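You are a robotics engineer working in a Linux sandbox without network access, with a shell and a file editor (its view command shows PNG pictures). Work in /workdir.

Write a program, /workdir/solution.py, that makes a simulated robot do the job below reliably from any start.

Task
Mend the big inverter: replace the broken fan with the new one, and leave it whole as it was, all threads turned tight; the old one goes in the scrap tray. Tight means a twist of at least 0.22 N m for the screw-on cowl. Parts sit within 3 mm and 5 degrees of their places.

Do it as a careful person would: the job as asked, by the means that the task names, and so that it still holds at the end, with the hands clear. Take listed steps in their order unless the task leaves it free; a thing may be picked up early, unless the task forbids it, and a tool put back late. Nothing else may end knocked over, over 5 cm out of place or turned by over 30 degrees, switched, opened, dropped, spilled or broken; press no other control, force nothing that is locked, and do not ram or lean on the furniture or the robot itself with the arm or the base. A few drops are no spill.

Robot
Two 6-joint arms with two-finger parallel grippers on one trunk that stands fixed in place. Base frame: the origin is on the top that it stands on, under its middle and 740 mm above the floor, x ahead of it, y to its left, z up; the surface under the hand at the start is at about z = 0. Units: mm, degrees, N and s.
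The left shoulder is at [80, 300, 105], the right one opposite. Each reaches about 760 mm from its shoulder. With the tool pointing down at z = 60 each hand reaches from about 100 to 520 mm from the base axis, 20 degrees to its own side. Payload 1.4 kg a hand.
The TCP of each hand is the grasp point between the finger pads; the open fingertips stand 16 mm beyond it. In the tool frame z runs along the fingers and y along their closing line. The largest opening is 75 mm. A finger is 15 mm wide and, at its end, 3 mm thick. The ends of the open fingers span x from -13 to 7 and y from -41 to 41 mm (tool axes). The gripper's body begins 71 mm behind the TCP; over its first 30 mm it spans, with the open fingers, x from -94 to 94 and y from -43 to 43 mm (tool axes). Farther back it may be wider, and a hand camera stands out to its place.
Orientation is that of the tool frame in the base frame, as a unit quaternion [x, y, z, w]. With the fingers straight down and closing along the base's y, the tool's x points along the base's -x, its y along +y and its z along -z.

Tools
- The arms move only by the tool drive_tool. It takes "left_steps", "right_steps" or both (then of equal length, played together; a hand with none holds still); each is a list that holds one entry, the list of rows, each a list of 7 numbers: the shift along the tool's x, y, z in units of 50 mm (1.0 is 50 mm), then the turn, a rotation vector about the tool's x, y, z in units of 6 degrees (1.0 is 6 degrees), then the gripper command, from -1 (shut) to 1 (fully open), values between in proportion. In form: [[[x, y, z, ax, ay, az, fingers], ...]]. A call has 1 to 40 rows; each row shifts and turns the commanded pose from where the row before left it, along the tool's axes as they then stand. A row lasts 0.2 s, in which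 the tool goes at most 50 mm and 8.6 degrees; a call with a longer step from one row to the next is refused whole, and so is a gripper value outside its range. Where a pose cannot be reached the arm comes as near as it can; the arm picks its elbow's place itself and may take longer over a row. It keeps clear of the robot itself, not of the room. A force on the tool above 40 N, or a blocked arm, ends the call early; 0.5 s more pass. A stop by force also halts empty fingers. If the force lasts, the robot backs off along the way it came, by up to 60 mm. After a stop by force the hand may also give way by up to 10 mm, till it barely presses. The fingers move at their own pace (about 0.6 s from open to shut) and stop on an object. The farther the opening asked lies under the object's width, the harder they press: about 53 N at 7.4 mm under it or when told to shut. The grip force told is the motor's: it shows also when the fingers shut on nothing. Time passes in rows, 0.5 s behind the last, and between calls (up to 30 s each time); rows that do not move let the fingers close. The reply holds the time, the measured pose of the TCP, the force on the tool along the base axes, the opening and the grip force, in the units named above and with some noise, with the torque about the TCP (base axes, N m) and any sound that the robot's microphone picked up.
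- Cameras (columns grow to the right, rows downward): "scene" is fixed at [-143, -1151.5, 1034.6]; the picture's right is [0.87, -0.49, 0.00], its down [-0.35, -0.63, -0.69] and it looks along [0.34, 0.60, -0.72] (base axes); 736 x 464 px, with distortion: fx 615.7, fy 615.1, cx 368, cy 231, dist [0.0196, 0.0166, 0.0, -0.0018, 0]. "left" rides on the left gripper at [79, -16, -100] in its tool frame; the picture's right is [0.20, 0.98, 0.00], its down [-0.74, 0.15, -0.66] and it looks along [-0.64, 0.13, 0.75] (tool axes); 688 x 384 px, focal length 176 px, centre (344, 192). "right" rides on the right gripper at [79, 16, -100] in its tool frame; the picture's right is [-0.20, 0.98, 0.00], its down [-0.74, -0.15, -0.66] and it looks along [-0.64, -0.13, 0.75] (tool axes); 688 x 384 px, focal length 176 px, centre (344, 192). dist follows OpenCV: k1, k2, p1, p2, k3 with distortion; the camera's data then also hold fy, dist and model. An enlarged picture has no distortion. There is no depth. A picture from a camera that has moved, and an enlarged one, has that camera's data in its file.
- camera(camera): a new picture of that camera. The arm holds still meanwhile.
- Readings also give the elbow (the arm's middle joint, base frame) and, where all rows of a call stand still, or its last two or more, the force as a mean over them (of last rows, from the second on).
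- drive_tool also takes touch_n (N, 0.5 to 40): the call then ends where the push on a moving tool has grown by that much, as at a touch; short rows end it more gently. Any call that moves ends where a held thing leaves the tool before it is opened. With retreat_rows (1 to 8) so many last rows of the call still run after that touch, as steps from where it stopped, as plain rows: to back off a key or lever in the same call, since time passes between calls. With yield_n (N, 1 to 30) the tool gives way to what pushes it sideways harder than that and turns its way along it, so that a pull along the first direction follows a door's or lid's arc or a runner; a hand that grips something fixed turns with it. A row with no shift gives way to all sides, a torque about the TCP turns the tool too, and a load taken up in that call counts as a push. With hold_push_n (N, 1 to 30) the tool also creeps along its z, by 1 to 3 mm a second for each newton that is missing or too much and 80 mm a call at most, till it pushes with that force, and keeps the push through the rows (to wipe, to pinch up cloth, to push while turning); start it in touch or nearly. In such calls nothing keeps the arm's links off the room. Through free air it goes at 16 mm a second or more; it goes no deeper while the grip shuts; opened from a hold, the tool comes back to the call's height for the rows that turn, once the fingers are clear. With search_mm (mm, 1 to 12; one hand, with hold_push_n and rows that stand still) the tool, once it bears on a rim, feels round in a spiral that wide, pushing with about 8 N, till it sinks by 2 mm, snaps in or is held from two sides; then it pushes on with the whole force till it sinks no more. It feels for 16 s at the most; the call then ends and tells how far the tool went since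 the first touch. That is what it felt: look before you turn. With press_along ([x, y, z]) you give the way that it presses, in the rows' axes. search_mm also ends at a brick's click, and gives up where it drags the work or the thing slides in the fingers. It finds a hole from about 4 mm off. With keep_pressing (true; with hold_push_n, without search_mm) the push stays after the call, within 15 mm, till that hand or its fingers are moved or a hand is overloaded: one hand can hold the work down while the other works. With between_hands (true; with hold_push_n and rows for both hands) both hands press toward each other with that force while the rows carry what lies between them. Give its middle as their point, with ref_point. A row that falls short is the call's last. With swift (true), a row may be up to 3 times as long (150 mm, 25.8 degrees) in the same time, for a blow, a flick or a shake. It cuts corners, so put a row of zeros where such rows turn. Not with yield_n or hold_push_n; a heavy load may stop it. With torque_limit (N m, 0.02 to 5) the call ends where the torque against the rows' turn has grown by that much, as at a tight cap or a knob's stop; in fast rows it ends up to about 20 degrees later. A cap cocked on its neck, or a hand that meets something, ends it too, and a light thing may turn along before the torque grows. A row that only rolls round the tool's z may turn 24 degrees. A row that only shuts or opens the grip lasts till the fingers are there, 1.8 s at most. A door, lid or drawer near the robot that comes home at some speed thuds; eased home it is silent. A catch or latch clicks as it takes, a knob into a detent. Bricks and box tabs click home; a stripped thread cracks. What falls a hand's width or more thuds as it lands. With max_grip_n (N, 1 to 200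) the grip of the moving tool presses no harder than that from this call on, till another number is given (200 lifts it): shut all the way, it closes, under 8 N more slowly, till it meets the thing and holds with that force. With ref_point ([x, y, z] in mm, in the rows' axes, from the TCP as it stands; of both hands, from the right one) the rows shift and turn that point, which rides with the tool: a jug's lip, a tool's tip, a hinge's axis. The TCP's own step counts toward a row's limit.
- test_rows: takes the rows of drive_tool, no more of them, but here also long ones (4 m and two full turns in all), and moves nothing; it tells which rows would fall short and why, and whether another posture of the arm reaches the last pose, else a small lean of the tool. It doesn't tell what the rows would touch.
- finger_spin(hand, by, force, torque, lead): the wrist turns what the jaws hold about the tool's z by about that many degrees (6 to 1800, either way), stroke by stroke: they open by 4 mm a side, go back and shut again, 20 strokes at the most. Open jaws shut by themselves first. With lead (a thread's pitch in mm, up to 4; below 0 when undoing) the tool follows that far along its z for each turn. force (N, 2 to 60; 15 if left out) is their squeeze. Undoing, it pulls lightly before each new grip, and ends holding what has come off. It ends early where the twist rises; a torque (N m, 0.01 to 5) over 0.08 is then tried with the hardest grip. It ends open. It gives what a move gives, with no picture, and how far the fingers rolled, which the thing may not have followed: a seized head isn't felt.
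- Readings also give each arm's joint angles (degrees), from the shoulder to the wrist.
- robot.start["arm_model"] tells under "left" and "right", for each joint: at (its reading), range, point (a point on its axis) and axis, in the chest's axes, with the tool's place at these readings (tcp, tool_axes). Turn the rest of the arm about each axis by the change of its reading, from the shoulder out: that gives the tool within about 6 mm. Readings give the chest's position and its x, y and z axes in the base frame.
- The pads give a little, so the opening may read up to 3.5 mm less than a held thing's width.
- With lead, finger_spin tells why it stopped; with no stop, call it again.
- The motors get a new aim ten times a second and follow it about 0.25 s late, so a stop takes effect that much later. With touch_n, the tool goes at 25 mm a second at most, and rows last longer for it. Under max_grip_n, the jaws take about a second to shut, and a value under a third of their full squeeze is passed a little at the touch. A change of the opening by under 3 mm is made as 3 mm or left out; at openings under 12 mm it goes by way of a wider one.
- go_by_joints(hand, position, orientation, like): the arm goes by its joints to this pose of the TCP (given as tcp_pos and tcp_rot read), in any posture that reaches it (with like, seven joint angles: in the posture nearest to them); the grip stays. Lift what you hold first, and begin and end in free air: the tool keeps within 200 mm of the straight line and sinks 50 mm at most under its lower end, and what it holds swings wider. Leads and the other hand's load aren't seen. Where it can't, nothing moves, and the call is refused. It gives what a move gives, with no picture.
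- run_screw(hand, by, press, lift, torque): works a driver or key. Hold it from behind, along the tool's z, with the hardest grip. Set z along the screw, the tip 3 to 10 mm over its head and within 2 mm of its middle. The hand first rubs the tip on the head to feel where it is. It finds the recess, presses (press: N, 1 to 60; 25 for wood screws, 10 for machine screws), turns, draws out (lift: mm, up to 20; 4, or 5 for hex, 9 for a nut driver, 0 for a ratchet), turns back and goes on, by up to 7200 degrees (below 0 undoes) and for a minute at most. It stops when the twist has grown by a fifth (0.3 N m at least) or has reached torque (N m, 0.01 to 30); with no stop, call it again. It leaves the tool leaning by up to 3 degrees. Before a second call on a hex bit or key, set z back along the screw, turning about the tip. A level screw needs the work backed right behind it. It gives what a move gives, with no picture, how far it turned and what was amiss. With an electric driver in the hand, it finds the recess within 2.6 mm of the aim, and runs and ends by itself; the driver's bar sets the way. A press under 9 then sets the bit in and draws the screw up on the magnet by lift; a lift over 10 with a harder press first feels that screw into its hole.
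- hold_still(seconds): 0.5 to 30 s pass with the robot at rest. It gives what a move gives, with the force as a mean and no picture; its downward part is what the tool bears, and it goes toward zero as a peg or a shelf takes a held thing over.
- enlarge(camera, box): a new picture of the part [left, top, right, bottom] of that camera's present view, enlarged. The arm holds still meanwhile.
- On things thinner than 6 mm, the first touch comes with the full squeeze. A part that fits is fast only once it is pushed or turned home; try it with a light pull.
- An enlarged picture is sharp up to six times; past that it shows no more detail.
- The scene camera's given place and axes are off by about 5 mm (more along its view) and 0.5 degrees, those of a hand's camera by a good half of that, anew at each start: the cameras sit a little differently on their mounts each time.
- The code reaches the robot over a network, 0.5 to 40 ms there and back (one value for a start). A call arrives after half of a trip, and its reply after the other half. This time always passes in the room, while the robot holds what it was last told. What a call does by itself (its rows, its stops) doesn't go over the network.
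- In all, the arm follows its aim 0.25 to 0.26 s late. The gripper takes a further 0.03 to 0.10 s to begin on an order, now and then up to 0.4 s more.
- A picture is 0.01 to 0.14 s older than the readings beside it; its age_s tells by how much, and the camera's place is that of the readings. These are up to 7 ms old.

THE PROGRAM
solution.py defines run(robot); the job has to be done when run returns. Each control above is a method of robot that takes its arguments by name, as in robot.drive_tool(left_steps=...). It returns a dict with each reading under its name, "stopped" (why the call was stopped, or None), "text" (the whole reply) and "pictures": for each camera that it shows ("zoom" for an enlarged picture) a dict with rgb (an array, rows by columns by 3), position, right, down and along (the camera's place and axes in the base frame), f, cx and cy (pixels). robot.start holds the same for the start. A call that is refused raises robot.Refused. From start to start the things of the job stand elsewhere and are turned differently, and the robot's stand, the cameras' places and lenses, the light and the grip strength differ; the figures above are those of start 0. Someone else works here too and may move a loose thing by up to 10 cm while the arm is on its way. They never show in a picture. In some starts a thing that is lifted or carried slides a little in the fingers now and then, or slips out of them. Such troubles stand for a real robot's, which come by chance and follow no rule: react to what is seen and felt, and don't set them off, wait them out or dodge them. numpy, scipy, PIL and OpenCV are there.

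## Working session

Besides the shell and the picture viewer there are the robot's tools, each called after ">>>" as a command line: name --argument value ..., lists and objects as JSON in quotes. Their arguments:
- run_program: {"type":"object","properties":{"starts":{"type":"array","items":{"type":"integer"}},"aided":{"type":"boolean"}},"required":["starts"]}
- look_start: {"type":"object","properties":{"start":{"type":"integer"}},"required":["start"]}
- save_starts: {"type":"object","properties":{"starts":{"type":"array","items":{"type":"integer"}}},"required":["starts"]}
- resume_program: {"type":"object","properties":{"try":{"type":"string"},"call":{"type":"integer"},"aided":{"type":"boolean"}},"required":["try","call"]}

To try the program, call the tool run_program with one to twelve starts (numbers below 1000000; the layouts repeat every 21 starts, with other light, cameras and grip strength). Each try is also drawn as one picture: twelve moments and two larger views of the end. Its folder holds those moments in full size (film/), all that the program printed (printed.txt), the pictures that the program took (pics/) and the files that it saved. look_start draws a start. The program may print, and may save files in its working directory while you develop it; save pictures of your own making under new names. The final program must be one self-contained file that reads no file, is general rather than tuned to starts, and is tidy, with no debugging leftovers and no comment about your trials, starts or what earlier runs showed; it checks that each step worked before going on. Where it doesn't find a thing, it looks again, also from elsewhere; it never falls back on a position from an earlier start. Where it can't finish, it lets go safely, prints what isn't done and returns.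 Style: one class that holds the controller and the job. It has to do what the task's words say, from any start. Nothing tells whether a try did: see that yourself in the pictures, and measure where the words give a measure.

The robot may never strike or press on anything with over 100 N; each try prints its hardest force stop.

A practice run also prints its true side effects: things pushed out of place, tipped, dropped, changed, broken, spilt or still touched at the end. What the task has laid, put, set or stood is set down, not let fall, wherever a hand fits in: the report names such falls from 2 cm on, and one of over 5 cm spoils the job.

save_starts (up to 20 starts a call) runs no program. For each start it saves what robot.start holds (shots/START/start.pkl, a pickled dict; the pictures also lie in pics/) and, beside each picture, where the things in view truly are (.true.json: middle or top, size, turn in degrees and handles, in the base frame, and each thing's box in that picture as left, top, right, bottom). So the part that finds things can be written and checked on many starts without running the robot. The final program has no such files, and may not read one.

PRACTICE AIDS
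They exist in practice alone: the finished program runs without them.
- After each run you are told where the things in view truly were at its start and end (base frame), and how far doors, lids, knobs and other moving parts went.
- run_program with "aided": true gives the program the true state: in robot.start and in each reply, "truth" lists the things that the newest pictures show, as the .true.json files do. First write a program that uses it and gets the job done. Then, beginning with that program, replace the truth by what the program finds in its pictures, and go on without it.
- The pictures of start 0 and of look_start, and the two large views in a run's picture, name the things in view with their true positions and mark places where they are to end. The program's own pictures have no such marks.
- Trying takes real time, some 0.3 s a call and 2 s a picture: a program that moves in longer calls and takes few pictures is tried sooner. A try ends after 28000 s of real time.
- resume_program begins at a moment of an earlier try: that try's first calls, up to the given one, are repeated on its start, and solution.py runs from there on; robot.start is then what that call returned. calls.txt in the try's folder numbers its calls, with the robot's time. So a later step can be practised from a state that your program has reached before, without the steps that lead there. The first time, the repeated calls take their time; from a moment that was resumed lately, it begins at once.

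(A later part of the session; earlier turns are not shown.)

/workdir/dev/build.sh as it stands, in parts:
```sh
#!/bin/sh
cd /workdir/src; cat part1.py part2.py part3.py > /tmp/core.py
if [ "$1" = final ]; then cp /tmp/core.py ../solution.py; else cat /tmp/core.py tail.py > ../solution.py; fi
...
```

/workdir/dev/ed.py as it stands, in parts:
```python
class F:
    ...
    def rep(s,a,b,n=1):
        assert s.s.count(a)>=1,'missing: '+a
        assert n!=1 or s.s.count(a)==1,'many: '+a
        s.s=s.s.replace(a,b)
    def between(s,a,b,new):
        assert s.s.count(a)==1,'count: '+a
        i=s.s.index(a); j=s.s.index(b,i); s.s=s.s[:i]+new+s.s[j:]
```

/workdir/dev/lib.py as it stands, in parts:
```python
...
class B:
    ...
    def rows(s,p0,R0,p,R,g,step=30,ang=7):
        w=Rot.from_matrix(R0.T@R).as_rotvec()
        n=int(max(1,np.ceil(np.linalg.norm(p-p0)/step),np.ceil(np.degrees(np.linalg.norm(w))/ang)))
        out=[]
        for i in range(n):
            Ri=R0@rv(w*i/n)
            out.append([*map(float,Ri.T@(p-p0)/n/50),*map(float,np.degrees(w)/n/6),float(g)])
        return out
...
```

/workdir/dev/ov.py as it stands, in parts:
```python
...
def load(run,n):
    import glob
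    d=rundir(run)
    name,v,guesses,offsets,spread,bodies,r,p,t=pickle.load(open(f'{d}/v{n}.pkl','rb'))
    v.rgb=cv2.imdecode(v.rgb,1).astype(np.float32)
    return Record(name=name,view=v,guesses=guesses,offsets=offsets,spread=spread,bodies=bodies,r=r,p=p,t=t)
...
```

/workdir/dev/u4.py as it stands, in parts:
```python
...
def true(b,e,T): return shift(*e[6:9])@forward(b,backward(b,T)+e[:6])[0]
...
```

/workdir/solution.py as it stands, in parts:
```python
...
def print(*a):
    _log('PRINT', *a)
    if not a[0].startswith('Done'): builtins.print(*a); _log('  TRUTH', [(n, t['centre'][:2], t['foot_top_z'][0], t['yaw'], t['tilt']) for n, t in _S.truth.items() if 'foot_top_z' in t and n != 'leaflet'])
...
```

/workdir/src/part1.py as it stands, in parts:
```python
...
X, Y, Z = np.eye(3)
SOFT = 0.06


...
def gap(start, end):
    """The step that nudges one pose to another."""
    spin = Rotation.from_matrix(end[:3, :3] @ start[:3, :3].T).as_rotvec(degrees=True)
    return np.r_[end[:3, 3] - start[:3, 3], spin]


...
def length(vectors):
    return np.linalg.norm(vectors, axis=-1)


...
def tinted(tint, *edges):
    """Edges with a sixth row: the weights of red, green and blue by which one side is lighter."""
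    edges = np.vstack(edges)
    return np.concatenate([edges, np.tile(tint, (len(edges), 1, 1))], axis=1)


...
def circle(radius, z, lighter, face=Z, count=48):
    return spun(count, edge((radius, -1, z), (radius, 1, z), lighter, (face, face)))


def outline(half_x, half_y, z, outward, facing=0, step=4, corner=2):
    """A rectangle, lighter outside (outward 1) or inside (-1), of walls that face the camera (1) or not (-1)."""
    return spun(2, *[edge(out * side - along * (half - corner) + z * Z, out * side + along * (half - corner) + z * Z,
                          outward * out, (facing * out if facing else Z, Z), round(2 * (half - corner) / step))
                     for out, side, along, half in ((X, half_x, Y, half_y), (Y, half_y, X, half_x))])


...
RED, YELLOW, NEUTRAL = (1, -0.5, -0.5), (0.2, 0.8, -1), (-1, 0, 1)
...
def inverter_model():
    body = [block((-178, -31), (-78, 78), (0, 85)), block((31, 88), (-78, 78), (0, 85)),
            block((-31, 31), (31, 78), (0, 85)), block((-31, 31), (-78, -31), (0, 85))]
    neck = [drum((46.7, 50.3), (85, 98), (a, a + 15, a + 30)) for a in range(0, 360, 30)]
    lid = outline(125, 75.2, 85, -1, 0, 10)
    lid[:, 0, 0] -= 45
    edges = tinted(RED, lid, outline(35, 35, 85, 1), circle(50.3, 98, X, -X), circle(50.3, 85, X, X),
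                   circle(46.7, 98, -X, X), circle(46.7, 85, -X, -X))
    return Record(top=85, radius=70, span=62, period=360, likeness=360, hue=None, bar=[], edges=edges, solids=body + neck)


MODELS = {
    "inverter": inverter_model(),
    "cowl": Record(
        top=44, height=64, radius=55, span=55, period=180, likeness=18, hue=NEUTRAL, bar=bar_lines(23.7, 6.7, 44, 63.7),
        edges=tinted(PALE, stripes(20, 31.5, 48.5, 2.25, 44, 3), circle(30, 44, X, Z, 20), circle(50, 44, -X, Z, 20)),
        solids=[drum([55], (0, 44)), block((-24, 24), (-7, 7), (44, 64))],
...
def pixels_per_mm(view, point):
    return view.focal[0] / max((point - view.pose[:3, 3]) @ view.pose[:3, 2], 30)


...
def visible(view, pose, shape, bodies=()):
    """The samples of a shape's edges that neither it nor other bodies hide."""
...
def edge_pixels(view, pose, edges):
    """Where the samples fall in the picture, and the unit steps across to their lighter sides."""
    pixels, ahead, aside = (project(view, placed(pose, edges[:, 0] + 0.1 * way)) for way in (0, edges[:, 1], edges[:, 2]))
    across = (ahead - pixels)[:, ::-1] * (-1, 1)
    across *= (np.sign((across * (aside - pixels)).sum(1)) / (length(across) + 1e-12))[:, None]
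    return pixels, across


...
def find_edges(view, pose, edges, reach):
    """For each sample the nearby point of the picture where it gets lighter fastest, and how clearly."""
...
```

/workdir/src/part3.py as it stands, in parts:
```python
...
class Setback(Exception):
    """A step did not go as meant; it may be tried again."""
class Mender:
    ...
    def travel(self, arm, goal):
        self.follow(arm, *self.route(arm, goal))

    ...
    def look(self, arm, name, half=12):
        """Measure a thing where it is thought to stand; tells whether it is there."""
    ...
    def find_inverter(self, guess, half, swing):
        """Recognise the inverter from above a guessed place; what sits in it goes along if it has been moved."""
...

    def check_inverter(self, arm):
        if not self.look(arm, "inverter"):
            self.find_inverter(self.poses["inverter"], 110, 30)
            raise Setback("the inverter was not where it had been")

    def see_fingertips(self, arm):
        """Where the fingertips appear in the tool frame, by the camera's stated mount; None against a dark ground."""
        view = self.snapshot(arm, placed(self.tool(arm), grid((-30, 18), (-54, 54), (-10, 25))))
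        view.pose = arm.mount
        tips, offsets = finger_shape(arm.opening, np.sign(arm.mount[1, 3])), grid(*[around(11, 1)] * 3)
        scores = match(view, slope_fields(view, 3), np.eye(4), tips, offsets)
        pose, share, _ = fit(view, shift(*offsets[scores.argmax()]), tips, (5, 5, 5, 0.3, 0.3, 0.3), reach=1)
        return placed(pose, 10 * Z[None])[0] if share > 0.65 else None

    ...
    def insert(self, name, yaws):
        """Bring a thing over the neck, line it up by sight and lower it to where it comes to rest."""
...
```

```bash
cd /workdir; sed -n 470,920p src/part3.py
```

```text
        self.poses[name] = upright(*last[:2, 3], 0, heading(last))
        self.set_fingers(arm, 75)
        self.rise(arm, max(190 - self.tool(arm)[2, 3], 15))
        self.search(name, (0, 88))
        raise Setback(f"the {name} slipped out of the hand")

    def check_load(self, arm):
        """Measure how the thing sits in the hand."""
        model = MODELS[arm.load]
        view = self.snapshot(arm, surroundings(model, self.tool(arm) @ arm.held, 8))
        view.pose = nudged(arm.mount, arm.errors[9:])
        guesses = [shift(0, 0, 10) @ turn(angle * Y) @ shift(0, 0, -10) @ arm.held for angle in around(20, 4)]
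        fingers = [(np.eye(4), finger, 1.5) for finger in finger_solids(arm.opening)]
        pose = recognise(view, model, guesses, grid(around(12, 1.5), [0], around(12, 1.5)), IN_HAND, fingers, 0.68)
        if pose is not None:
            arm.held = pose

    # Choosing grips and places

    def strain(self, arm, name, tools, margin):
        """A cost for each tool pose: infinite where it is barred, or it or the lift from it is too near a joint's end."""
        joints = self.joints_for(arm, tools)
        lifted = self.joints_for(arm, shift(0, 0, MODELS[name].rise) @ tools)
        leeway = np.minimum(self.leeway(arm, joints), self.leeway(arm, lifted))
        costs = 0.1 * abs(joints[:, 5]) + 0.3 * abs(joints[:, 4] - 90) + 2 * np.maximum(10 - leeway, 0)
        costs = np.where(leeway > margin, costs, np.inf).reshape(tools.shape[:-2])
        for barred in arm.barred:
            costs[abs((tools - barred) / (0.14, 0.14, 0.14, 30)).max((-1, -2)) < 1] = np.inf
        return costs

    def choose(self, arm, name, goals, margin, source=None, accept=None):
        """The best grip (a new one at source, else the one held) and the index of a goal for it, or None."""
        model, obstacles = MODELS[name], self.furniture(arm) + self.things(name)
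        if source is None:
            grips, costs = np.linalg.inv(arm.held)[None], np.zeros(1)
        else:
            ways = grid(model.grips, (-15, 0, 10, 20, 30))
            grips = np.array([grip_pose(model, *way) for way in ways])
            endwise = (ways[:, 0] % 180 == 90) * (model.widths[1] > model.widths[0])
            costs = self.strain(arm, name, source @ grips, margin) + 0.4 * abs(ways[:, 1] - 12) + 6 * endwise
            costs[self.clearance(placed(source @ grips, HAND), obstacles) < 5] = np.inf
        poses = np.array([pose for pose, _ in goals]).reshape(-1, 1, 4, 4)
        costs = costs + self.strain(arm, name, poses @ grips, margin) + np.array([cost for _, cost in goals])[:, None]
        refused = set()
        for flat in np.argsort(costs, axis=None)[:3000]:
            goal, grip = np.unravel_index(flat, costs.shape)
            if np.isinf(costs[goal, grip]):
                break
            if goal not in refused and self.clearance(placed(poses[goal, 0] @ grips[grip], HAND), obstacles) > 5:
                if accept is None or accept(poses[goal, 0]):
                    return grips[grip], goal
                refused.add(goal)
        return None

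    def free_spots(self, name):
        """Places on the bench, each with its cost, where a thing has room around it."""
        neck, radius = self.poses["inverter"][:3, 3], 1.25 * MODELS[name].radius
        spots = grid(np.arange(130, 480, 25), neck[1] + around(450, 25), [2])
        others = [pose[:3, 3] for other, pose in self.poses.items() if other not in (name, "inverter")]
        spare = self.clearance(spots[:, None], self.furniture(self.main) + self.things(name)) - radius
        spare = np.minimum(spare, np.min([length(spots[:, :2] - p[:2]) for p in others + self.avoided], axis=0) - 75 - radius / 2)
        away = length(spots[:, :2] - neck[:2])
        costs = 0.08 * away + 0.5 * np.maximum(45 - spare, 0)
        usable = (spare > 8) & (self.main.side * (spots[:, 1] - neck[1]) < 280)
        return [(upright(*spot[:2], 0, yaw), cost) for spot, cost in zip(spots[usable], costs[usable])
                for yaw in range(0, 360, 30)]

    def plan(self, name, goals):
        """The arm and grip that take a thing to one of the goals, or else to a spot on the bench on the way."""
        source, arms = self.poses[name], sorted(self.arms, key=lambda arm: arm is not self.main)
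        finishers = arms if name == "old fan" else arms[:1]
        spots = [(pose, cost + 0.04 * length(gap(source, pose)[:3])) for pose, cost in self.free_spots(name)]
        for margin in (7, 3):
            for arm in finishers:
                choice = self.choose(arm, name, goals, margin, source)
                if choice:
                    return arm, choice[0], None
            for arm in sorted(arms, key=lambda arm: self.distance(arm, source)):
                choice = self.choose(arm, name, spots, margin, source,
                                     lambda spot: any(self.choose(other, name, goals, 9, spot) for other in finishers))
                if choice:
                    return arm, choice[0], spots[choice[1]]
        raise Setback(f"no grip on the {name} is within reach")

    # Taking and placing

    def clasp(self, arm, name, grip):
        """Shut the fingers on a thing's handle and check its width."""
        width = MODELS[name].widths[int(abs(grip[0, 1]) > 0.7)]
        self.set_fingers(arm, 0)
        if abs(arm.opening - width) > 3:
            self.set_fingers(arm, width + 24)
            raise Setback(f"the fingers missed the {name}")
        meant, found = np.linalg.inv(grip), np.linalg.inv(self.tool(arm)) @ self.poses[name]
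        arm.held = nudged(meant, gap(meant, found) * (1, 0, 1, 0, 1, 0))

    def let_go(self, arm, opening=None):
        self.poses[arm.load], arm.load = self.tool(arm) @ arm.held, None
        self.set_fingers(arm, opening or arm.opening + 16)

    def rise(self, arm, height, pace=10.0):
        tool = self.tool(arm)
        self.drive(arm, self.column(arm, tool, tool[2, 3] + height)[1:], pace)

    def fetch(self, name, goals):
        """Pick a thing up with a grip that suits its goals; gives the spot on the way, if one is needed."""
        model = MODELS[name]
        for _ in range(25):
            known = self.poses[name]
            arm, grip, stop = self.plan(name, goals())
            self.use(arm)
            if not arm.calibrated:
                self.calibrate(arm, name)
                continue
            self.set_fingers(arm, model.widths[int(abs(grip[0, 1]) > 0.7)] + 17)
            if not self.approach(arm, known @ grip, 32):
                continue
            if not self.look(arm, name, 22):
                self.search(name, (0, 88) if name != "old fan" else (0, 55, 88))
            elif length(gap(known, self.poses[name])[:3]) < 15 and length(gap(known, self.poses[name])[3:]) < 10:
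                break
        else:
            raise Setback(f"the {name} was not where it had been seen")
        target = self.poses[name] @ grip
        self.settle(arm, shift(0, 0, 28) @ target, 2.5, 2)
        if self.lower(arm, target, touch=9, step=6) > 5:
            self.rise(arm, 25)
            raise Setback(f"the fingers were stopped above the {name}")
        self.settle(arm, target, 1.5, 3)
        self.clasp(arm, name, grip)
        arm.load = name
        self.rise(arm, 12, 3)
        self.rise(arm, model.rise - 8)
        self.check_load(arm)
        return stop

    def carry(self, arm, goals, height):
        """Take the load to a height above the best of the goals; gives that goal's index, or None if none suits."""
        for _ in range(25):
            choice = self.choose(arm, arm.load, goals, 2)
            if choice is None:
                break
            if self.approach(arm, goals[choice[1]][0] @ choice[0], height):
                self.check_load(arm)
                return choice[1]
        return None

    def deliver(self, arm, goals, height):
        index = self.carry(arm, goals, height)
        if index is None:
            self.set_down(arm, self.free_spots(arm.load))
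            raise Setback("the grip did not suit the goal")
        return index

    def put(self, arm, place):
        """Lower the load till it stands, let go, and see that it is there."""
        name = arm.load
        target = place @ np.linalg.inv(arm.held)
        self.settle(arm, shift(0, 0, self.tool(arm)[2, 3] - target[2, 3]) @ target, 3, 3)
        if self.lower(arm, target, 14, step=6) > 10:
            self.avoided.append(place[:3, 3])
            self.rise(arm, 25)
            raise Setback(f"something is in the way of the {name}")
        self.let_go(arm)
        self.poses[name] = place
        self.rise(arm, 35)
        if not self.look(arm, name):
            self.search(name)

    def set_down(self, arm, spots):
        index = self.carry(arm, spots, LOOSE_HEIGHT + 8)
        if index is None:
            raise Setback(f"no room to set the {arm.load} down")
        self.put(arm, spots[index][0])

    def holder(self, name):
        return next((arm for arm in self.arms if arm.load == name), None)

    def take(self, name, goals):
        """Get a thing into a hand that can bring it to its goals, by way of the bench if need be."""
        for _ in range(3):
            stop = None if self.holder(name) else self.fetch(name, goals)
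            if stop is None:
                return self.holder(name)
            self.set_down(self.holder(name), [stop] + [(pose, cost + 50) for pose, cost in self.free_spots(name)])
        raise Setback(f"the {name} could not be brought within reach")

    def at_neck(self, name):
        """A thing's pose in the inverter's frame, if it is over the neck."""
        if name not in self.poses or "inverter" not in self.poses or self.holder(name):
            return None
        pose = np.linalg.inv(self.poses["inverter"]) @ self.poses[name]
        return pose if length(pose[:2, 3]) < 15 and pose[2, 3] > 40 else None

    def seats(self, name, yaws):
        return [(self.poses["inverter"] @ upright(0, 0, MODELS[name].rest, yaw), cost) for yaw, cost in yaws]

    def insert(self, name, yaws):
        """Bring a thing over the neck, line it up by sight and lower it to where it comes to rest."""
        model = MODELS[name]
        arm = self.take(name, lambda: self.seats(name, yaws))
        yaw = yaws[self.deliver(arm, self.seats(name, yaws), model.seat + model.rise - model.rest + 2)]

        def target():
            return self.seats(name, [yaw])[0][0] @ np.linalg.inv(arm.held)

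        for attempt in range(7):
            self.check_inverter(arm)
            aside = upright(0, 0, 0, 72 * attempt)[:3, 0] * (1.1 if attempt > 1 else 0)
            above = model.entry - model.rest
            self.settle(arm, shift(*aside[:2], above + 18) @ target(), 1.5, 3)
            if self.lower(arm, shift(*aside) @ target(), 5) < 3.5:
                return arm
            self.glide(arm, shift(0, 0, above + 18) @ target(), 4)
            self.check_load(arm)
        self.set_down(arm, self.free_spots(name))
        raise Setback(f"the {name} did not go in")

    # The cowl's thread

    def grip_cowl(self, way):
        """Grip the cowl's bar, by its sides or its ends, at the start of a stroke; way 1 undoes, -1 tightens."""
        arm, model = self.main, MODELS["cowl"]
        known = self.poses["cowl"]
        swing = way * (heading(known) - self.bearing(arm, known))
        yaw = way * ((swing + 55) % 90 - 55 - swing)
        grip = grip_pose(model, 90 * round(yaw / 90), STROKE_TILT)
        target = shift(0, 0, 2) @ known @ grip
        self.set_fingers(arm, 75)
        if length(gap(self.tool(arm), target)[:3]) < 15:
            self.glide(arm, shift(0, 0, target[2, 3] + 1 - self.tool(arm)[2, 3]) @ self.tool(arm), 3)
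            self.drive(arm, np.linspace(backward(arm.build, arm.command)[0], self.joints_for(arm, target)[0], 14)[1:])
            self.settle(arm, target, 2.5, 2)
        else:
            self.travel(arm, shift(0, 0, 30) @ target)
        if not self.look(arm, "cowl") or length(gap(known, self.poses["cowl"])[3:]) > 20:
            self.rise(arm, 40)
            self.search("cowl", (88,))
            raise Setback("the cowl was not where it had been")
        target = self.poses["cowl"] @ grip
        if self.tool(arm)[2, 3] > target[2, 3] + 10:
            self.lower(arm, target, touch=9, step=6)
        self.settle(arm, target, 1.2, 3)
        self.clasp(arm, "cowl", grip)

    def twist(self, angle, step=6.0, **options):
        """Turn the gripped cowl along its thread; gives the reply."""
        arm = self.main
        before, start = self.tool(arm) @ arm.held, self.true_tool(arm, backward(arm.build, arm.command) - arm.lag, arm.errors)[0]
        axis = frame(self.poses["cowl"][:3, 3])
        angles = np.linspace(0, angle, int(abs(angle) / step) + 2)[1:]
        tools = np.array([axis @ upright(0, 0, PITCH * a / 360, a) @ np.linalg.inv(axis) @ start for a in angles])
        reply = self.drive(arm, self.joints_for(arm, tools), **options)
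        done = wrapped(heading(self.tool(arm) @ arm.held) - heading(before))
        self.turned += done
        self.poses["cowl"] = axis @ upright(0, 0, PITCH * done / 360, heading(self.tool(arm) @ arm.held))
        return reply

    def stroke_left(self, way):
        """The angle from the hand's present turn to the end of a stroke."""
        return wrapped(self.bearing(self.main, self.poses["cowl"]) + way * 46 - heading(self.tool(self.main) @ FLIP))

    def unscrew(self):
        """Undo the cowl by quarter turns until a light pull lifts it."""
        arm = self.main
        for _ in range(20):
            self.grip_cowl(1)
            self.twist(self.stroke_left(1))
            if self.turned > FREE_TURN:
                tool = self.tool(arm)
                if not self.glide(arm, shift(0, 0, 14) @ tool, 2, touch_n=9)["stopped"] and self.tool(arm)[2, 3] > tool[2, 3] + 7:
                    arm.load = "cowl"
                    self.rise(arm, 28)
                    self.check_load(arm)
                    return
                self.settle(arm, tool, 1.5, 1)
            self.set_fingers(arm, 75)
        raise Setback("the cowl did not come off")

    def screw_on(self):
        """Do the cowl up by quarter turns, pressing lightly, till the twist rises, and then tighten it."""
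        arm, idle = self.main, []
        for _ in range(18):
            if arm.fingers > -1:
                self.grip_cowl(-1)
            down = (self.tool(arm)[:3, :3].T @ -Z).tolist()
            if not idle:
                self.press(arm, 6)
            reply = self.twist(self.stroke_left(-1), 5, torque_limit=0.3, hold_push_n=5, press_along=down)
            idle.append(arm.torque)
            self.press(arm, 1, 4)
            if (reply["stopped"] or idle[-1] > np.median(idle) + 0.25) and self.tighten(min(np.median(idle), 0.3)):
                self.set_fingers(arm, 75)
                self.rise(arm, 30)
                return True
            self.set_fingers(arm, 75)
        return False

    def tighten(self, idle):
        """Turn on in small steps till the twist is well over that of free turning; False if the cowl goes along."""
        for _ in range(12):
            self.twist(-2, rests=3)
            if self.main.torque > idle + TWIST:
                return True
        return False

    # The job

    def survey(self):
        for arm in self.arms:
            if arm.reading[2, 3] < 200:
                self.drive(arm, self.column(arm, self.tool(arm), 215)[1:], 15)
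        for arm in self.arms:
            self.park(arm)
        self.search("cowl", (MODELS["cowl"].seat,))
        cowl = self.poses["cowl"] = upright(*self.poses["cowl"][:2, 3], MODELS["cowl"].seat, heading(self.poses["cowl"]))
        arm = self.main = min(self.arms, key=lambda arm: self.distance(arm, cowl))
        self.calibrate(arm, "cowl")
        self.find_inverter(upright(*self.poses["cowl"][:2, 3], 0, 0), 2, None)
        for name in ("tray", "new fan"):
            self.search(name)

    def set_aside(self, name):
        self.set_down(self.take(name, lambda: self.free_spots(name)), self.free_spots(name))

    def remove_cowl(self):
        if self.at_neck("cowl") is not None:
            self.unscrew()
        if self.holder("cowl") or self.poses["cowl"][2, 3] > 10:
            self.set_aside("cowl")

    def remove_filter(self):
        if "filter" not in self.poses:
            self.inspect("filter")
            self.filter_yaw = heading(self.at_neck("filter"))
        if self.holder("filter") or self.poses["filter"][2, 3] > 10:
            self.set_aside("filter")

    def inspect(self, name):
        """Look at the inverter and at a thing that should sit in it; gives that thing's pose in the inverter."""
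        arm, model = self.main, MODELS[name]
        seat = self.poses["inverter"] @ shift(0, 0, model.seat)
        self.poses.setdefault(name, seat)
        self.use(arm)
        for swing in (0, 40, -40):
            self.travel(arm, upright(*seat[:2, 3], max(model.seat + model.height + 38, 150), self.bearing(arm, seat) + swing)
                        @ turn(-12 * Y) @ FLIP)
            if name != "cowl":
                self.check_inverter(arm)
            if self.look(arm, name):
                return self.at_neck(name)
        raise Setback(f"the {name} was not seen in the inverter")

    def tray_places(self):
        return [(self.poses["tray"] @ upright(x, y, 4, yaw), np.hypot(x, y) + 0.2 * abs(wrapped(yaw, 90)))
                for x, y, yaw in grid((-7, 0, 7), (-7, 0, 7), range(0, 360, 15))]

    def scrap_old_fan(self):
        if "old fan" not in self.poses:
            self.inspect("old fan")
        if self.holder("old fan") or not self.in_tray():
            arm = self.take("old fan", self.tray_places)
            for _ in range(3):
                known, index = self.poses["tray"], self.deliver(arm, self.tray_places(), 45)
                if not self.look(arm, "tray", 20):
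                    self.search("tray")
                elif length(gap(known, self.poses["tray"])[:3]) < 15:
                    self.put(arm, self.tray_places()[index][0])
                    break
        if self.holder("old fan") or not self.in_tray():
            raise Setback("the old fan is not in the tray")

    def in_tray(self):
        place = (np.linalg.inv(self.poses["tray"]) @ self.poses["old fan"])[:3, 3]
        return (abs(place) < (40, 30, 12)).all()

    def seated(self, name):
        pose = self.inspect(name)
        return pose is not None and length(pose[:2, 3]) < 5 and abs(pose[2, 3] - MODELS[name].seat) < 3 and lean(pose) < 3

    def fit_new_fan(self):
        self.snapped = False
        arm = self.insert("new fan", [(0, 0), (180, 0)])
        for force in (12, 18, 24, 30):
            if not self.snapped:
                self.glide(arm, shift(0, 0, -14) @ self.tool(arm), 1.5, touch_n=force)
        if not self.snapped:
            self.rise(arm, 50)
            raise Setback("the new fan did not snap in")
        self.let_go(arm)
        self.rise(arm, 40)

    def fit_filter(self):
        arm = self.insert("filter", [(self.filter_yaw + yaw, 30 * (yaw != 0)) for yaw in range(0, 360, 60)])
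        self.let_go(arm)
        self.rise(arm, 30)
        if not self.seated("filter"):
            raise Setback("the filter does not sit in its place")

    def fit_cowl(self):
        if self.at_neck("cowl") is None:
            arm = self.insert("cowl", [(yaw, 0) for yaw in range(0, 360, 15)])
            self.poses["cowl"], arm.load = self.tool(arm) @ arm.held, None
        if not (self.screw_on() and self.seated("cowl")):
            self.turned = FREE_TURN
            self.unscrew()
            raise Setback("the cowl did not run down its thread")

    def attempt(self, step, tries=6):
        for left in range(tries)[::-1]:
            try:
                return step()
            except Setback as setback:
                print(f"Setback: {setback}.")
                for arm in self.arms:
                    if arm.load is None and arm.fingers == -1:
                        self.set_fingers(arm, arm.opening + 16)
                if not left:
                    raise

    def withdraw(self):
        """Set down whatever is held and take the hands clear."""
        for arm in self.arms:
            try:
                if arm.load:
                    self.attempt(lambda: arm.load and self.set_down(arm, self.free_spots(arm.load)), 3)
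                self.park(arm)
            except Setback as setback:
                print(f"The {arm.name} hand stays where it is: {setback}.")

    def run(self):
        steps = [("find the parts", self.survey), ("take the cowl off", self.remove_cowl),
                 ("take the filter out", self.remove_filter), ("scrap the old fan", self.scrap_old_fan),
                 ("fit the new fan", self.fit_new_fan), ("put the filter back", self.fit_filter),
                 ("screw the cowl on tight", self.fit_cowl)]
        try:
            while steps:
                self.attempt(steps[0][1])
                print(f"Done: {steps.pop(0)[0]}.")
        except Setback:
            print("Not done: " + ", ".join(title for title, _ in steps) + ".")
        self.withdraw()


def run(robot):
    Mender(robot).run()
```

```bash
cd /workdir; cat src/tail.py; cat src/drops.py; cat dev/ed.py dev/sum.sh dev/brief.sh dev/ov.py dev/ev.py dev/st.py dev/plans.py
```

```text
# ---- development logging (not part of the final program)
import pickle, builtins, time, traceback
np.set_printoptions(precision=1, suppress=True, linewidth=200)
_LOG = open('log.txt', 'w', buffering=1); _S = Record(n=0, depth=0, v=0, truth={}, me=None, t0=time.time(), fits=[])
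def _log(*a): builtins.print(f'[{_S.n}]' + ' ' * _S.depth, *a, file=_LOG)
def print(*a):
    _log('PRINT', *a)
    if not a[0].startswith('Done'): builtins.print(*a); _log('  TRUTH', [(n, t['centre'][:2], t['foot_top_z'][0], t['yaw'], t['tilt']) for n, t in _S.truth.items() if 'foot_top_z' in t and n != 'leaflet'])
def _fmt(x):
    if isinstance(x, np.ndarray) and x.shape == (4, 4):
        f = x if x[2, 2] > 0 else x @ FLIP
        return f'<{x[0,3]:.1f} {x[1,3]:.1f} {x[2,3]:.1f} y{heading(f):.1f} l{lean(f):.1f}>'
    if isinstance(x, Record): return getattr(x, 'name', 'R')
    if isinstance(x, float): return f'{x:.2f}'
    if isinstance(x, (tuple, list)) and len(x) < 7: return '(' + ' '.join(map(_fmt, x)) + ')'
    if isinstance(x, (str, int, bool, np.bool_)) or x is None: return str(x)
    return '.'
def _trace(name):
    f = getattr(Mender, name)
    def g(self, *a, **k):
        _S.me = self; _log(name, *map(_fmt, a)); _S.depth += 1
        try: r = f(self, *a, **k)
        finally: _S.depth -= 1
        if r is not None: _log(' =', _fmt(r))
        return r
    setattr(Mender, name, g)
for _n in 'travel approach lower look scan search calibrate check_load plan clasp fetch put set_down insert grip_cowl twist tighten inspect find_inverter find_fallen'.split(): _trace(_n)
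_call = Mender.call
def _c(self, control, **k):
    r = _call(self, control, **k); _S.n += 1
    for t in r.get('truth', []): _S.truth[t['name']] = t
    if control == 'test_rows' and 'fall short' in r['text']: _log('   test', r['text'][:260].replace('\n', ' '))
    if control == 'drive_tool':
        arm = self.arms[0 if 'left_steps' in k else 1]; h = arm.name
        extra = [l for l in r['text'].split('\n') if not l.startswith(('left', 'right', 'chest', 'time', 'truth', 'stopped in')) or 'short' in l or 'reach' in l]
        _log(f"   d{len(k[h + '_steps'][0])}", _fmt(self.tool(arm)), 'e', gap(arm.command, arm.reading), 'F', r[h + '_force'], 'Tz', arm.torque, 'o', arm.opening, 'STOP ' + r['stopped'][11:17] + r['stopped'][30:70] if r['stopped'] else '', extra or '')
    return r
Mender.call = _c
_fit = fit
def fit(view, pose, edges, spread, bodies=(), reach=3.0):
    r = _fit(view, pose, edges, spread, bodies, reach); _S.fits.append(r); return r
_rec = recognise
def recognise(view, model, guesses, offsets, spread, bodies=(), *k):
    name = next(n for n, m in MODELS.items() if m.edges is model.edges); _S.v += 1; _S.fits = []
    r = _rec(view, model, guesses, offsets, spread, bodies, *k); p, share, count = max(_S.fits[1::2], key=lambda f: f[1] * f[2] / (f[2] + 6))
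    if r is not None and spread is not IN_HAND: p = along_bar(view, p, model, bodies)
    T = _S.me.tool(_S.me.holder(name)) if spread is IN_HAND else np.eye(4)
    tn = {'cowl': 'screw-on cowl', 'filter': 'dust filter', 'old fan': 'broken fan', 'tray': 'scrap tray', 'inverter': 'big inverter'}.get(name, name); t = _S.truth.get(tn)
    _log(f'   v{_S.v}', name, 'OK' if r is not None else 'FAIL', _fmt(T @ p), f'{share:.2f} {count}', ('slid', gap(_S.me.holder(name).held, p)) if spread is IN_HAND else '', 'truth', t and (t['centre'][:2], t['foot_top_z'][0], t['yaw'], t['tilt']))
    v = Record(**{**vars(view), 'rgb': cv2.imencode('.jpg', view.rgb.astype(np.uint8), [cv2.IMWRITE_JPEG_QUALITY, 97])[1]})
    pickle.dump((name, v, guesses, offsets, spread, bodies, r, p, t and {**t, 'T': T}), open(f'v{_S.v}.pkl', 'wb'))
    return r
_solve = Mender.solve_errors
def _s(self, arm, name, sights, tips):
    r = _solve(self, arm, name, sights, tips); _log('   errors', arm.errors, 'tips', tips, 'rms', np.sqrt((r ** 2).mean(0)).round(2).tolist(), _fmt(self.poses[name])); return r
Mender.solve_errors = _s
_attempt = Mender.attempt
def _a(self, step, tries=6):
    pickle.dump({k: v for k, v in vars(self).items() if k != 'robot'}, open(f'state{_S.n}.pkl', 'wb')); _log('STEP', step.__name__, f'real {time.time() - _S.t0:.0f}s')
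    return _attempt(self, step, 3)
Mender.attempt = _a


# ---- development: drop each part and save views of how it lies
def _shots(m, name):
    arm = m.main; tn = {'cowl': 'screw-on cowl', 'filter': 'dust filter', 'old fan': 'broken fan'}.get(name, name)
    for b in (0, 40, -40, 75):
        m.travel(arm, m.post(arm, m.bearing(arm, m.poses[name]) + b)); _S.truth.pop(tn, None); m.snapshot(arm); m.snapshot(None)
        if tn in _S.truth: break
    else: return
    t = _S.truth[tn]; c = np.array(t['centre']); here = frame(c); _log('LIES', name, t['centre'], t['yaw'], t['tilt']); builtins.print(name, t['centre'], t['tilt'])
    m.poses[name] = upright(*c[:2], max(c[2] - 30, 0), 0); box = c + grid(*[(-1, 1)] * 3) * (MODELS[name].span + 15); b = m.bearing(arm, here); out = []
    def keep(a, pts):
        v = m.snapshot(a, pts); v.rgb = cv2.imencode('.jpg', v.rgb.astype(np.uint8), [cv2.IMWRITE_JPEG_QUALITY, 97])[1]; out.append((v, m.covers(a, name)))
    keep(arm, None); keep(arm, box); keep(None, box)
    for swing, back, up in ((0, 40, 110), (45, 0, 85), (-45, 0, 85)):
        try: m.travel(arm, upright(*c[:2], c[2] + up, b + swing) @ shift(-back, 0, 0) @ turn(-15 * Y) @ FLIP); keep(arm, box)
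        except Setback as e: _log(e)
    pickle.dump((name, _S.truth[tn], out, dict(m.poses)), open(f'drop_{name.replace(" ", "")}.pkl', 'wb'))
def _drop(m, name, rng, near):
    arm = m.holder(name)
    for _ in range(30):
        try:
            if near:
                a = rng.uniform(0, 360); off = upright(0, 0, 0, a) @ shift(rng.uniform(4, 45), 0, 0); now = m.tool(arm)
                p = m.poses['inverter'][:3, 3] + off[:3, 3] + Z * rng.uniform(105, 125); tool = frame(p, (now @ arm.held)[:3, :3]) @ np.linalg.inv(arm.held)
                tool = upright(*p[:2], 0, wrapped(m.bearing(arm, tool) - heading(tool @ FLIP) + rng.uniform(-40, 40))) @ shift(*-p[:2], 0) @ tool
                m.travel(arm, tool)
            else:
                spots = sorted(m.free_spots(name), key=lambda s: s[1]); s = spots[rng.integers(len(spots) // 3)][0]
                if not 260 < m.distance(arm, s) < 460: continue
                over = upright(*s[:2, 3], 150, m.bearing(arm, s)); m.travel(arm, over @ turn(-25 * Y) @ FLIP)
                tool = over @ shift(0, 0, rng.uniform(-15, 20)) @ turn(-rng.uniform(75, 118) * Y) @ turn(rng.uniform(-60, 60) * Z) @ FLIP
                j = m.joints_for(arm, tool)
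                if m.leeway(arm, j)[0] < 3: continue
                m.drive(arm, np.linspace(arm.joints, j[0], 12)[1:])
            break
        except Setback as e: _log(e)
    m.poses[name] = upright(*(m.tool(arm) @ arm.held)[:2, 3], 0, 0); arm.load = None; m.set_fingers(arm, 75)
    j = m.joints_for(arm, m.post(arm, m.bearing(arm, m.tool(arm))))[0]
    if not near: m.rise(arm, 60); m.drive(arm, np.linspace(arm.joints, j, 12)[1:])
    else: m.rise(arm, 40)
    _shots(m, name)
def run(robot):
    rng = np.random.default_rng(int(abs(np.sum(robot.start['pictures']['scene']['position'])) * 100)); m = Mender(robot)
    m.survey(); m.unscrew(); _drop(m, 'cowl', rng, False)
    m.inspect('filter'); m.take('filter', lambda: m.free_spots('filter')); _drop(m, 'filter', rng, False)
    m.inspect('old fan'); m.take('old fan', lambda: m.free_spots('old fan')); near = rng.random() < 0.3; _drop(m, 'old fan', rng, near)
    m.take('new fan', lambda: m.free_spots('new fan')); _drop(m, 'new fan', rng, not near and rng.random() < 0.55)
class F:
    def __init__(s,p): s.p='/workdir/src/'+p; s.s=open(s.p).read()
    def __enter__(s): return s
    def __exit__(s,t,*a):
        if t is None: open(s.p,'w').write(s.s)
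    def rep(s,a,b,n=1):
        assert s.s.count(a)>=1,'missing: '+a
        assert n!=1 or s.s.count(a)==1,'many: '+a
        s.s=s.s.replace(a,b)
    def between(s,a,b,new):
        assert s.s.count(a)==1,'count: '+a
        i=s.s.index(a); j=s.s.index(b,i); s.s=s.s[:i]+new+s.s[j:]
#!/bin/sh
# one line per start of a run: setbacks with call numbers
for d in /workdir/runs/$1_start*; do echo "$(basename $d): $(grep -E 'PRINT (Setback|Not|The)' $d/log.txt | sed -E 's/ +PRINT (Setback: )?(the )?/ /' | tr '\n' ' ' | cut -c1-400)"; done
#!/bin/sh
# brief.sh run from to [all]
f=$(ls -d /workdir/runs/$1)/log.txt
awk -F'[][]' -v a=$2 -v b=$3 '$2>=a && $2<=b' $f | if [ -z "$4" ]; then grep -v -e '^\[[0-9]*\] *d[0-9].*o [0-9.]* *$' -e '^\[[0-9]*\] *= \(True\|False\|\.\)$'; else cat; fi | sed 's/  */ /g; s/\.0\b//g; s/, / /g' | cut -c1-190
import sys, pickle, cv2, numpy as np
sys.path.insert(0,'/tmp')
import core
from core import *
import __main__; __main__.Record=Record
TN={'cowl': 'screw-on cowl', 'filter': 'dust filter', 'old fan': 'broken fan', 'tray': 'scrap tray', 'inverter': 'big inverter'}
def rundir(run):
    import glob
    a,_,b=run.partition(".")
    return glob.glob(f"/workdir/runs/{int(a):03d}_start{b or chr(42)}")[0]
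def load(run,n):
    import glob
    d=rundir(run)
    name,v,guesses,offsets,spread,bodies,r,p,t=pickle.load(open(f'{d}/v{n}.pkl','rb'))
    v.rgb=cv2.imdecode(v.rgb,1).astype(np.float32)
    return Record(name=name,view=v,guesses=guesses,offsets=offsets,spread=spread,bodies=bodies,r=r,p=p,t=t)
def draw(view,pose,shape,bodies,img=None,k=1,col=None):
    if img is None: img=cv2.resize(view.rgb.astype(np.uint8),None,fx=k,fy=k,interpolation=cv2.INTER_CUBIC)
    e=visible(view,pose,shape,bodies)
    if len(e)==0: return img
    px,ac=edge_pixels(view,pose,e); f,ac,cl=find_edges(view,pose,e,2)
    good=(abs(((f-px)*ac).sum(1))<1.2)&(cl>0.1)
    for p,g,a in zip(px,good,ac):
        c=col or ((0,255,0) if g else (255,0,255)); q=((p+.5)*k-.5)
        cv2.circle(img,tuple(np.round(q*16).astype(int).tolist()),20,c,-1,cv2.LINE_AA,4)
    return img
def cov(s,pose): return [(pose,part,-0.8) for part in MODELS[s.name].solids]+list(s.bodies)
def save(imgs,cols=2,path='/workdir/pics/a.png'):
    h=max(i.shape[0] for i in imgs); w=max(i.shape[1] for i in imgs); rows=-(-len(imgs)//cols)
    M=np.zeros((rows*h,cols*w,3),np.uint8)
    for i,im in enumerate(imgs): M[i//cols*h:i//cols*h+im.shape[0],i%cols*w:i%cols*w+im.shape[1]]=im
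    cv2.imwrite(path,M[...,::-1])
import os; REDO=os.environ.get('REDO')
_fit=core.fit; LAST=[None]
def f2(*a,**k):
    r=_fit(*a,**k); LAST.append(r); return r
core.fit=f2
def SPREAD(s): return {(5,5,3,0.5,0.5,5):ON_BENCH}.get(tuple(s.spread),s.spread)
def redo(s):
    m=MODELS[s.name]; LAST.clear(); hand=s.spread[1]<1; r=recognise(s.view,m,s.guesses,s.offsets,SPREAD(s),s.bodies,0.5 if hand else 0.6); p,share,count=max(LAST[1::2],key=lambda f:f[1]*f[2]/(f[2]+6))
    return along_bar(s.view,p,m,s.bodies),r is not None,share,count
if __name__=='__main__':
    imgs=[]
    for a in sys.argv[1:]:
        raw=a.endswith('r'); a=a.rstrip('r'); run,n=a.split(':'); s=load(run,n); pose=s.p if s.r is None else s.r; m=MODELS[s.name]
        if REDO: pose=redo(s)[0]
        im=s.view.rgb.astype(np.uint8).copy()
        if not raw:
            im=draw(s.view,pose,m,s.bodies)
            if m.bar: im=draw(s.view,pose,Record(edges=tinted(PALE,*m.bar)[::2],solids=m.solids),s.bodies,im,col=(255,255,0))
        cv2.putText(im,a+' '+s.name,(5,15),0,.5,(255,255,255),1); imgs.append(im)
    save(imgs)
import sys,glob,os,time; sys.path.insert(0,'/workdir/dev')
os.environ['OMP_NUM_THREADS']='1'; os.environ['OPENBLAS_NUM_THREADS']='1'
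from ov import *
from multiprocessing import Pool
cv2.setNumThreads(1)
names=sys.argv[1].split(',')
for k,v in os.environ.items():
    if k.startswith('P_'): setattr(core,k[2:],eval(v))
def job(a):
    run,n=a; s=load(run,n); t=s.t
    if (s.name.replace(' ','') not in names and names!=['all']) or not t: return
    m=MODELS[s.name]; T=t.get('T',np.eye(4)); c=np.array([*t['centre'][:2],t['foot_top_z'][0]])
    if s.name=='inverter': c=c+upright(0,0,0,t['yaw'])[:3,0]*45
    loose=s.spread[0]>10
    near=length(((T@s.guesses[0])[:3,3]-c))<abs(s.offsets).max()+(25 if loose else 8)
    if not near and n%3: return
    p,ok,share,count=redo(s); p=T@p; d=p[:3,3]-c; yaw=wrapped(heading(p)-t['yaw'],m.period)
    right=length(d)<(35 if loose else 13) and abs(yaw)<(7 if loose else 4) and (loose or abs(lean(p)-t['tilt'])<3)
    kind=('good' if right else 'WRONG') if ok else ('MISS' if near else 'none')
    return s.name+('/hand' if s.spread[1]<1 else ''),kind,f'{run}:{n} {share:.2f}/{count} d{np.round(d).astype(int).tolist()} y{yaw:.0f} l{lean(p):.0f}'.replace(', ',','),share
jobs=[]
for r in sys.argv[2:]:
    for d in sorted(glob.glob(f'/workdir/runs/{int(r.split(".")[0]):03d}_start{r.partition(".")[2] or "*"}')):
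        run=f'{int(r.split(".")[0])}.{d.split("start")[-1]}'
        jobs+=[(run,n) for n in range(1,len(glob.glob(d+'/v*.pkl'))+1)]
t0=time.time()
with Pool(2) as P: res=[r for r in P.map(job,jobs,4) if r]
for name in sorted({r[0] for r in res}):
    R=[r for r in res if r[0]==name]; g=[r[3] for r in R if r[1]=='good']; no=[r[3] for r in R if r[1]=='none']
    print(name,'good',len(g),np.percentile(g,[0,10,50]).round(2) if g else '','none',len(no),round(max(no),2) if no else '')
    for k in ('WRONG','MISS'):
        L=[r[2] for r in R if r[1]==k]
        if L: print('   ',k,len(L),' | '.join(L[:8]))
print(round(time.time()-t0),'s')
import sys,pickle,glob; sys.path.insert(0,'/workdir/dev')
from ov import *
np.set_printoptions(precision=1, suppress=True, linewidth=200)
def state(run,n=None):
    d=rundir(run); L=sorted(int(f.split('state')[-1][:-4]) for f in glob.glob(d+'/state*.pkl'))
    n=L[-1] if n is None else n
    m=Mender.__new__(Mender); vars(m).update(pickle.load(open(f'{d}/state{n}.pkl','rb'))); return m
import sys,pickle,json,glob,time; sys.path.insert(0,'/workdir/dev')
from ov import *
def mk(s):
    m=Mender(Record(start=pickle.load(open(f'/workdir/shots/{s}/start.pkl','rb')))); T={}
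    for f in glob.glob(f'/workdir/shots/{s}/pics/*.true.json')+glob.glob(f'/workdir/shots/{s}/*.true.json'):
        d=json.load(open(f))
        for t in (d if isinstance(d,list) else d.get('things',d)): T[t['name']]=t
    c=T['screw-on cowl']['centre']; m.poses['inverter']=upright(*c[:2],0,T['big inverter']['yaw'])
    m.main=m.arms[int(c[1]<0)]
    for n in('new fan','tray'): t=T[TN.get(n,n)]; m.poses[n]=upright(*t['centre'][:2],0,t['yaw'])
    for a in m.arms: a.lag=np.zeros(6)
    return m
if __name__=='__main__':
  for s in range(21):
    m=mk(s); out=[str(s)]; t0=time.time()
    for n in('cowl','filter'):
        m.poses[n]=m.poses['inverter']@shift(0,0,MODELS[n].seat); sp=m.free_spots(n); g,i=m.choose(m.main,n,sp,7,m.poses[n]) or (None,None)
        if g is None: out.append(n+' NONE'); continue
        m.poses[n]=sp[i][0]; out.append(f'{n} {sp[i][0][0,3]:.0f},{sp[i][0][1,3]:.0f}')
    m.poses['old fan']=m.poses['inverter']@shift(0,0,55)
    for n,goals in(('old fan',m.tray_places()),('new fan',m.seats('new fan',[(0,0),(180,0)]))):
        try:
            a,g,stop=m.plan(n,goals); out.append(f'| {n} {"main" if a is m.main else "OTHER"} tilt{180-lean(g):.0f} {"" if stop is None else "via %.0f,%.0f"%tuple(stop[0][:2,3])}')
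        except Setback as e: out.append(str(e))
    print(*out,f'{time.time()-t0:.1f}s')
```

```bash
cd /workdir; cat > /tmp/e.py <<'E'
import sys; sys.path.insert(0,'/workdir/dev')
from ed import F
with F('part1.py') as f:
    f.rep('lid = outline(125, 75.2, 85, -1, 0, 10)','lid = outline(124.85, 74.85, 85, -1, 0, 10)')
    f.rep('''    edges = tinted(RED, lid, outline(35, 35, 85, 1), circle(50.3, 98, X, -X), circle(50.3, 85, X, X),
                   circle(46.7, 98, -X, X), circle(46.7, 85, -X, -X))
''','''    rings = [circle(*ring, 96) for ring in ((50.3, 98, X, -X), (50.3, 85, X, X), (46.7, 98, -X, X), (46.7, 85, -X, -X))]
    edges = tinted(RED, lid, outline(35, 35, 85, 1), *rings)
''')
    f.rep('SOFT = 0.06\n','')
    f.rep('+ SOFT)','+ 0.06)')
with F('part3.py') as f:
    f.between('    def check_inverter(self, arm):','    def see_fingertips','''    def check_inverter(self, arm):
        """Measure the inverter from close by; failing that, make sure from above that it has not been moved."""
        if not self.look(arm, "inverter"):
            known, tool = self.poses["inverter"], self.tool(arm)
            self.find_inverter(known, 110, 30)
            if length(gap(known, self.poses["inverter"])) > 6:
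                raise Setback("the inverter was not where it had been")
            self.travel(arm, tool)

''')
E
python3 /tmp/e.py; dev/build.sh; timeout 500 python3 dev/ev.py inverter 23 24; cat src/drops.py >> solution.py; python3 - <<'E'
import json,glob
f=sorted(glob.glob('/workdir/shots/0/pics/*scene*.true.json'))[0]
d=json.load(open(f)); 
for t in (d if isinstance(d,list) else d.get('things',d))[:8]: print(t)
E
```

```text
inverter good 157 [0.6  0.64 0.76] none 0 
    WRONG 3 23.2:7 0.67/28 d[4,-5,0] y90 l0 | 24.23:8 0.68/32 d[3,-7,0] y90 l0 | 24.25:13 0.68/28 d[3,-5,0] y90 l0
    MISS 12 23.10:95 0.49/77 d[2,2,1] y-0 l0 | 23.12:28 0.58/101 d[-1,-6,1] y-0 l0 | 23.12:49 0.59/96 d[-1,-6,1] y0 l0 | 23.14:54 0.56/84 d[3,2,0] y0 l0 | 23.18:42 0.58/96 d[2,0,1] y1 l0 | 23.2:47 0.59/91 d[3,1,1] y-1 l0 | 23.20:24 0.60/100 d[1,-5,0] y0 l0 | 24.24:54 0.56/46 d[4,4,1] y-2 l0
34 s
{'name': 'big inverter', 'centre': [292.0, -315.0, 49.0], 'size': [266.0, 156.0, 98.0], 'yaw': -123.0, 'tilt': 0, 'foot_top_z': [0.0, 98.0], 'box': [316, 174, 397, 288]}
{'name': 'new fan', 'centre': [253.0, -46.0, 21.0], 'size': [60.0, 60.0, 41.0], 'yaw': -151.0, 'tilt': 0, 'foot_top_z': [0.0, 41.0], 'box': [277, 161, 312, 190]}
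{'name': 'screw-on cowl', 'centre': [267.0, -353.0, 118.0], 'size': [110.0, 110.0, 64.0], 'yaw': -123.0, 'tilt': 0, 'foot_top_z': [86.0, 150.0], 'box': [331, 199, 383, 250]}
{'name': 'mend scrap', 'top': [198.0, -585.0, 4.0], 'size': [134.0, 114.0], 'yaw': -67.0}
{'name': 'leaflet', 'centre': [644.0, -352.0, 203.0], 'size': [420.0, 193.0, 265.0], 'yaw': -91.0, 'tilt': 0, 'foot_top_z': [70.0, 335.0], 'box': [417, 28, 613, 251]}
{'name': 'scrap tray', 'centre': [198.0, -585.0, 15.0], 'size': [140.0, 120.0, 30.0], 'yaw': -67.0, 'tilt': 0, 'foot_top_z': [0.0, 30.0], 'box': [337, 303, 429, 386]}
```

```bash
cd /workdir; cat > /tmp/g.py <<'E'
import sys,glob; sys.path.insert(0,'/workdir/dev')
from ov import *
m=MODELS['inverter']; rows={}
def group(e):
    p=e[0]; r=np.hypot(*p[:2])
    if abs(r-50.3)<.05: return 'out%d'%p[2]
    if abs(r-46.7)<.05: return 'in%d'%p[2]
    return 'pocket' if r<50 else 'lid'
for run in (23,24):
  for d in sorted(glob.glob(f'/workdir/runs/{run:03d}_start*'))[::2]:
    rn=f'{run}.{d.split("start")[-1]}'
    for n in range(1,len(glob.glob(d+'/v*.pkl'))+1):
        s=load(rn,n)
        if s.name!='inverter' or s.r is None: continue
        e=visible(s.view,s.r,m,s.bodies); px,ac=edge_pixels(s.view,s.r,e); f,ac,cl=find_edges(s.view,s.r,e,3)
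        sc=pixels_per_mm(s.view,s.r[:3,3]+85*Z); mis=((f-px)*ac).sum(1); G=np.array([group(x) for x in e])
        for g in set(G):
            k=G==g; rows.setdefault((sc>2,g),[]).append((k.sum(),((abs(mis)<max(1.2,.4*sc))&(cl>.1))[k].mean(),np.median(mis[k])/sc,(cl[k]>.1).mean()))
for k in sorted(rows): a=np.array(rows[k]); print(k,len(a),np.median(a,0).round(2),np.percentile(a[:,1],10).round(2))
E
python3 /tmp/g.py; REDO=1 python3 dev/ov.py 23.10:95 23.12:28 24.24:54 23.14:54
```

```text
(np.False_, np.str_('in85')) 1 [5.   0.4  0.18 0.4 ] 0.4
(np.False_, np.str_('in97')) 1 [7.   0.14 2.22 0.57] 0.14
(np.False_, np.str_('in98')) 1 [26.    0.31  1.39  0.58] 0.31
(np.False_, np.str_('lid')) 13 [42.    0.92 -0.27  0.95] 0.68
(np.False_, np.str_('out84')) 1 [ 7.    1.   -0.18  1.  ] 1.0
(np.False_, np.str_('out85')) 2 [15.    0.98 -0.4   0.98] 0.96
(np.False_, np.str_('out97')) 1 [10.    1.   -0.43  1.  ] 1.0
(np.False_, np.str_('out98')) 2 [18.    0.97 -0.36  0.97] 0.94
(np.True_, np.str_('in84')) 34 [ 2.    0.9  -0.22  1.  ] 0.0
(np.True_, np.str_('in85')) 53 [ 4.    0.33 -0.21  0.93] 0.0
(np.True_, np.str_('in97')) 68 [7.   0.67 0.07 0.86] 0.0
(np.True_, np.str_('in98')) 68 [25.    0.69  0.08  0.83] 0.23
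(np.True_, np.str_('lid')) 70 [34.    0.67 -0.32  0.76] 0.47
(np.True_, np.str_('out84')) 70 [ 7.    1.   -0.08  1.  ] 0.75
(np.True_, np.str_('out85')) 70 [24.    0.91 -0.09  0.92] 0.83
(np.True_, np.str_('out97')) 58 [ 8.    1.   -0.12  1.  ] 0.81
(np.True_, np.str_('out98')) 58 [36.    1.   -0.11  1.  ] 0.78
(np.True_, np.str_('pocket')) 50 [16.5   0.98 -0.05  1.  ] 0.0
```

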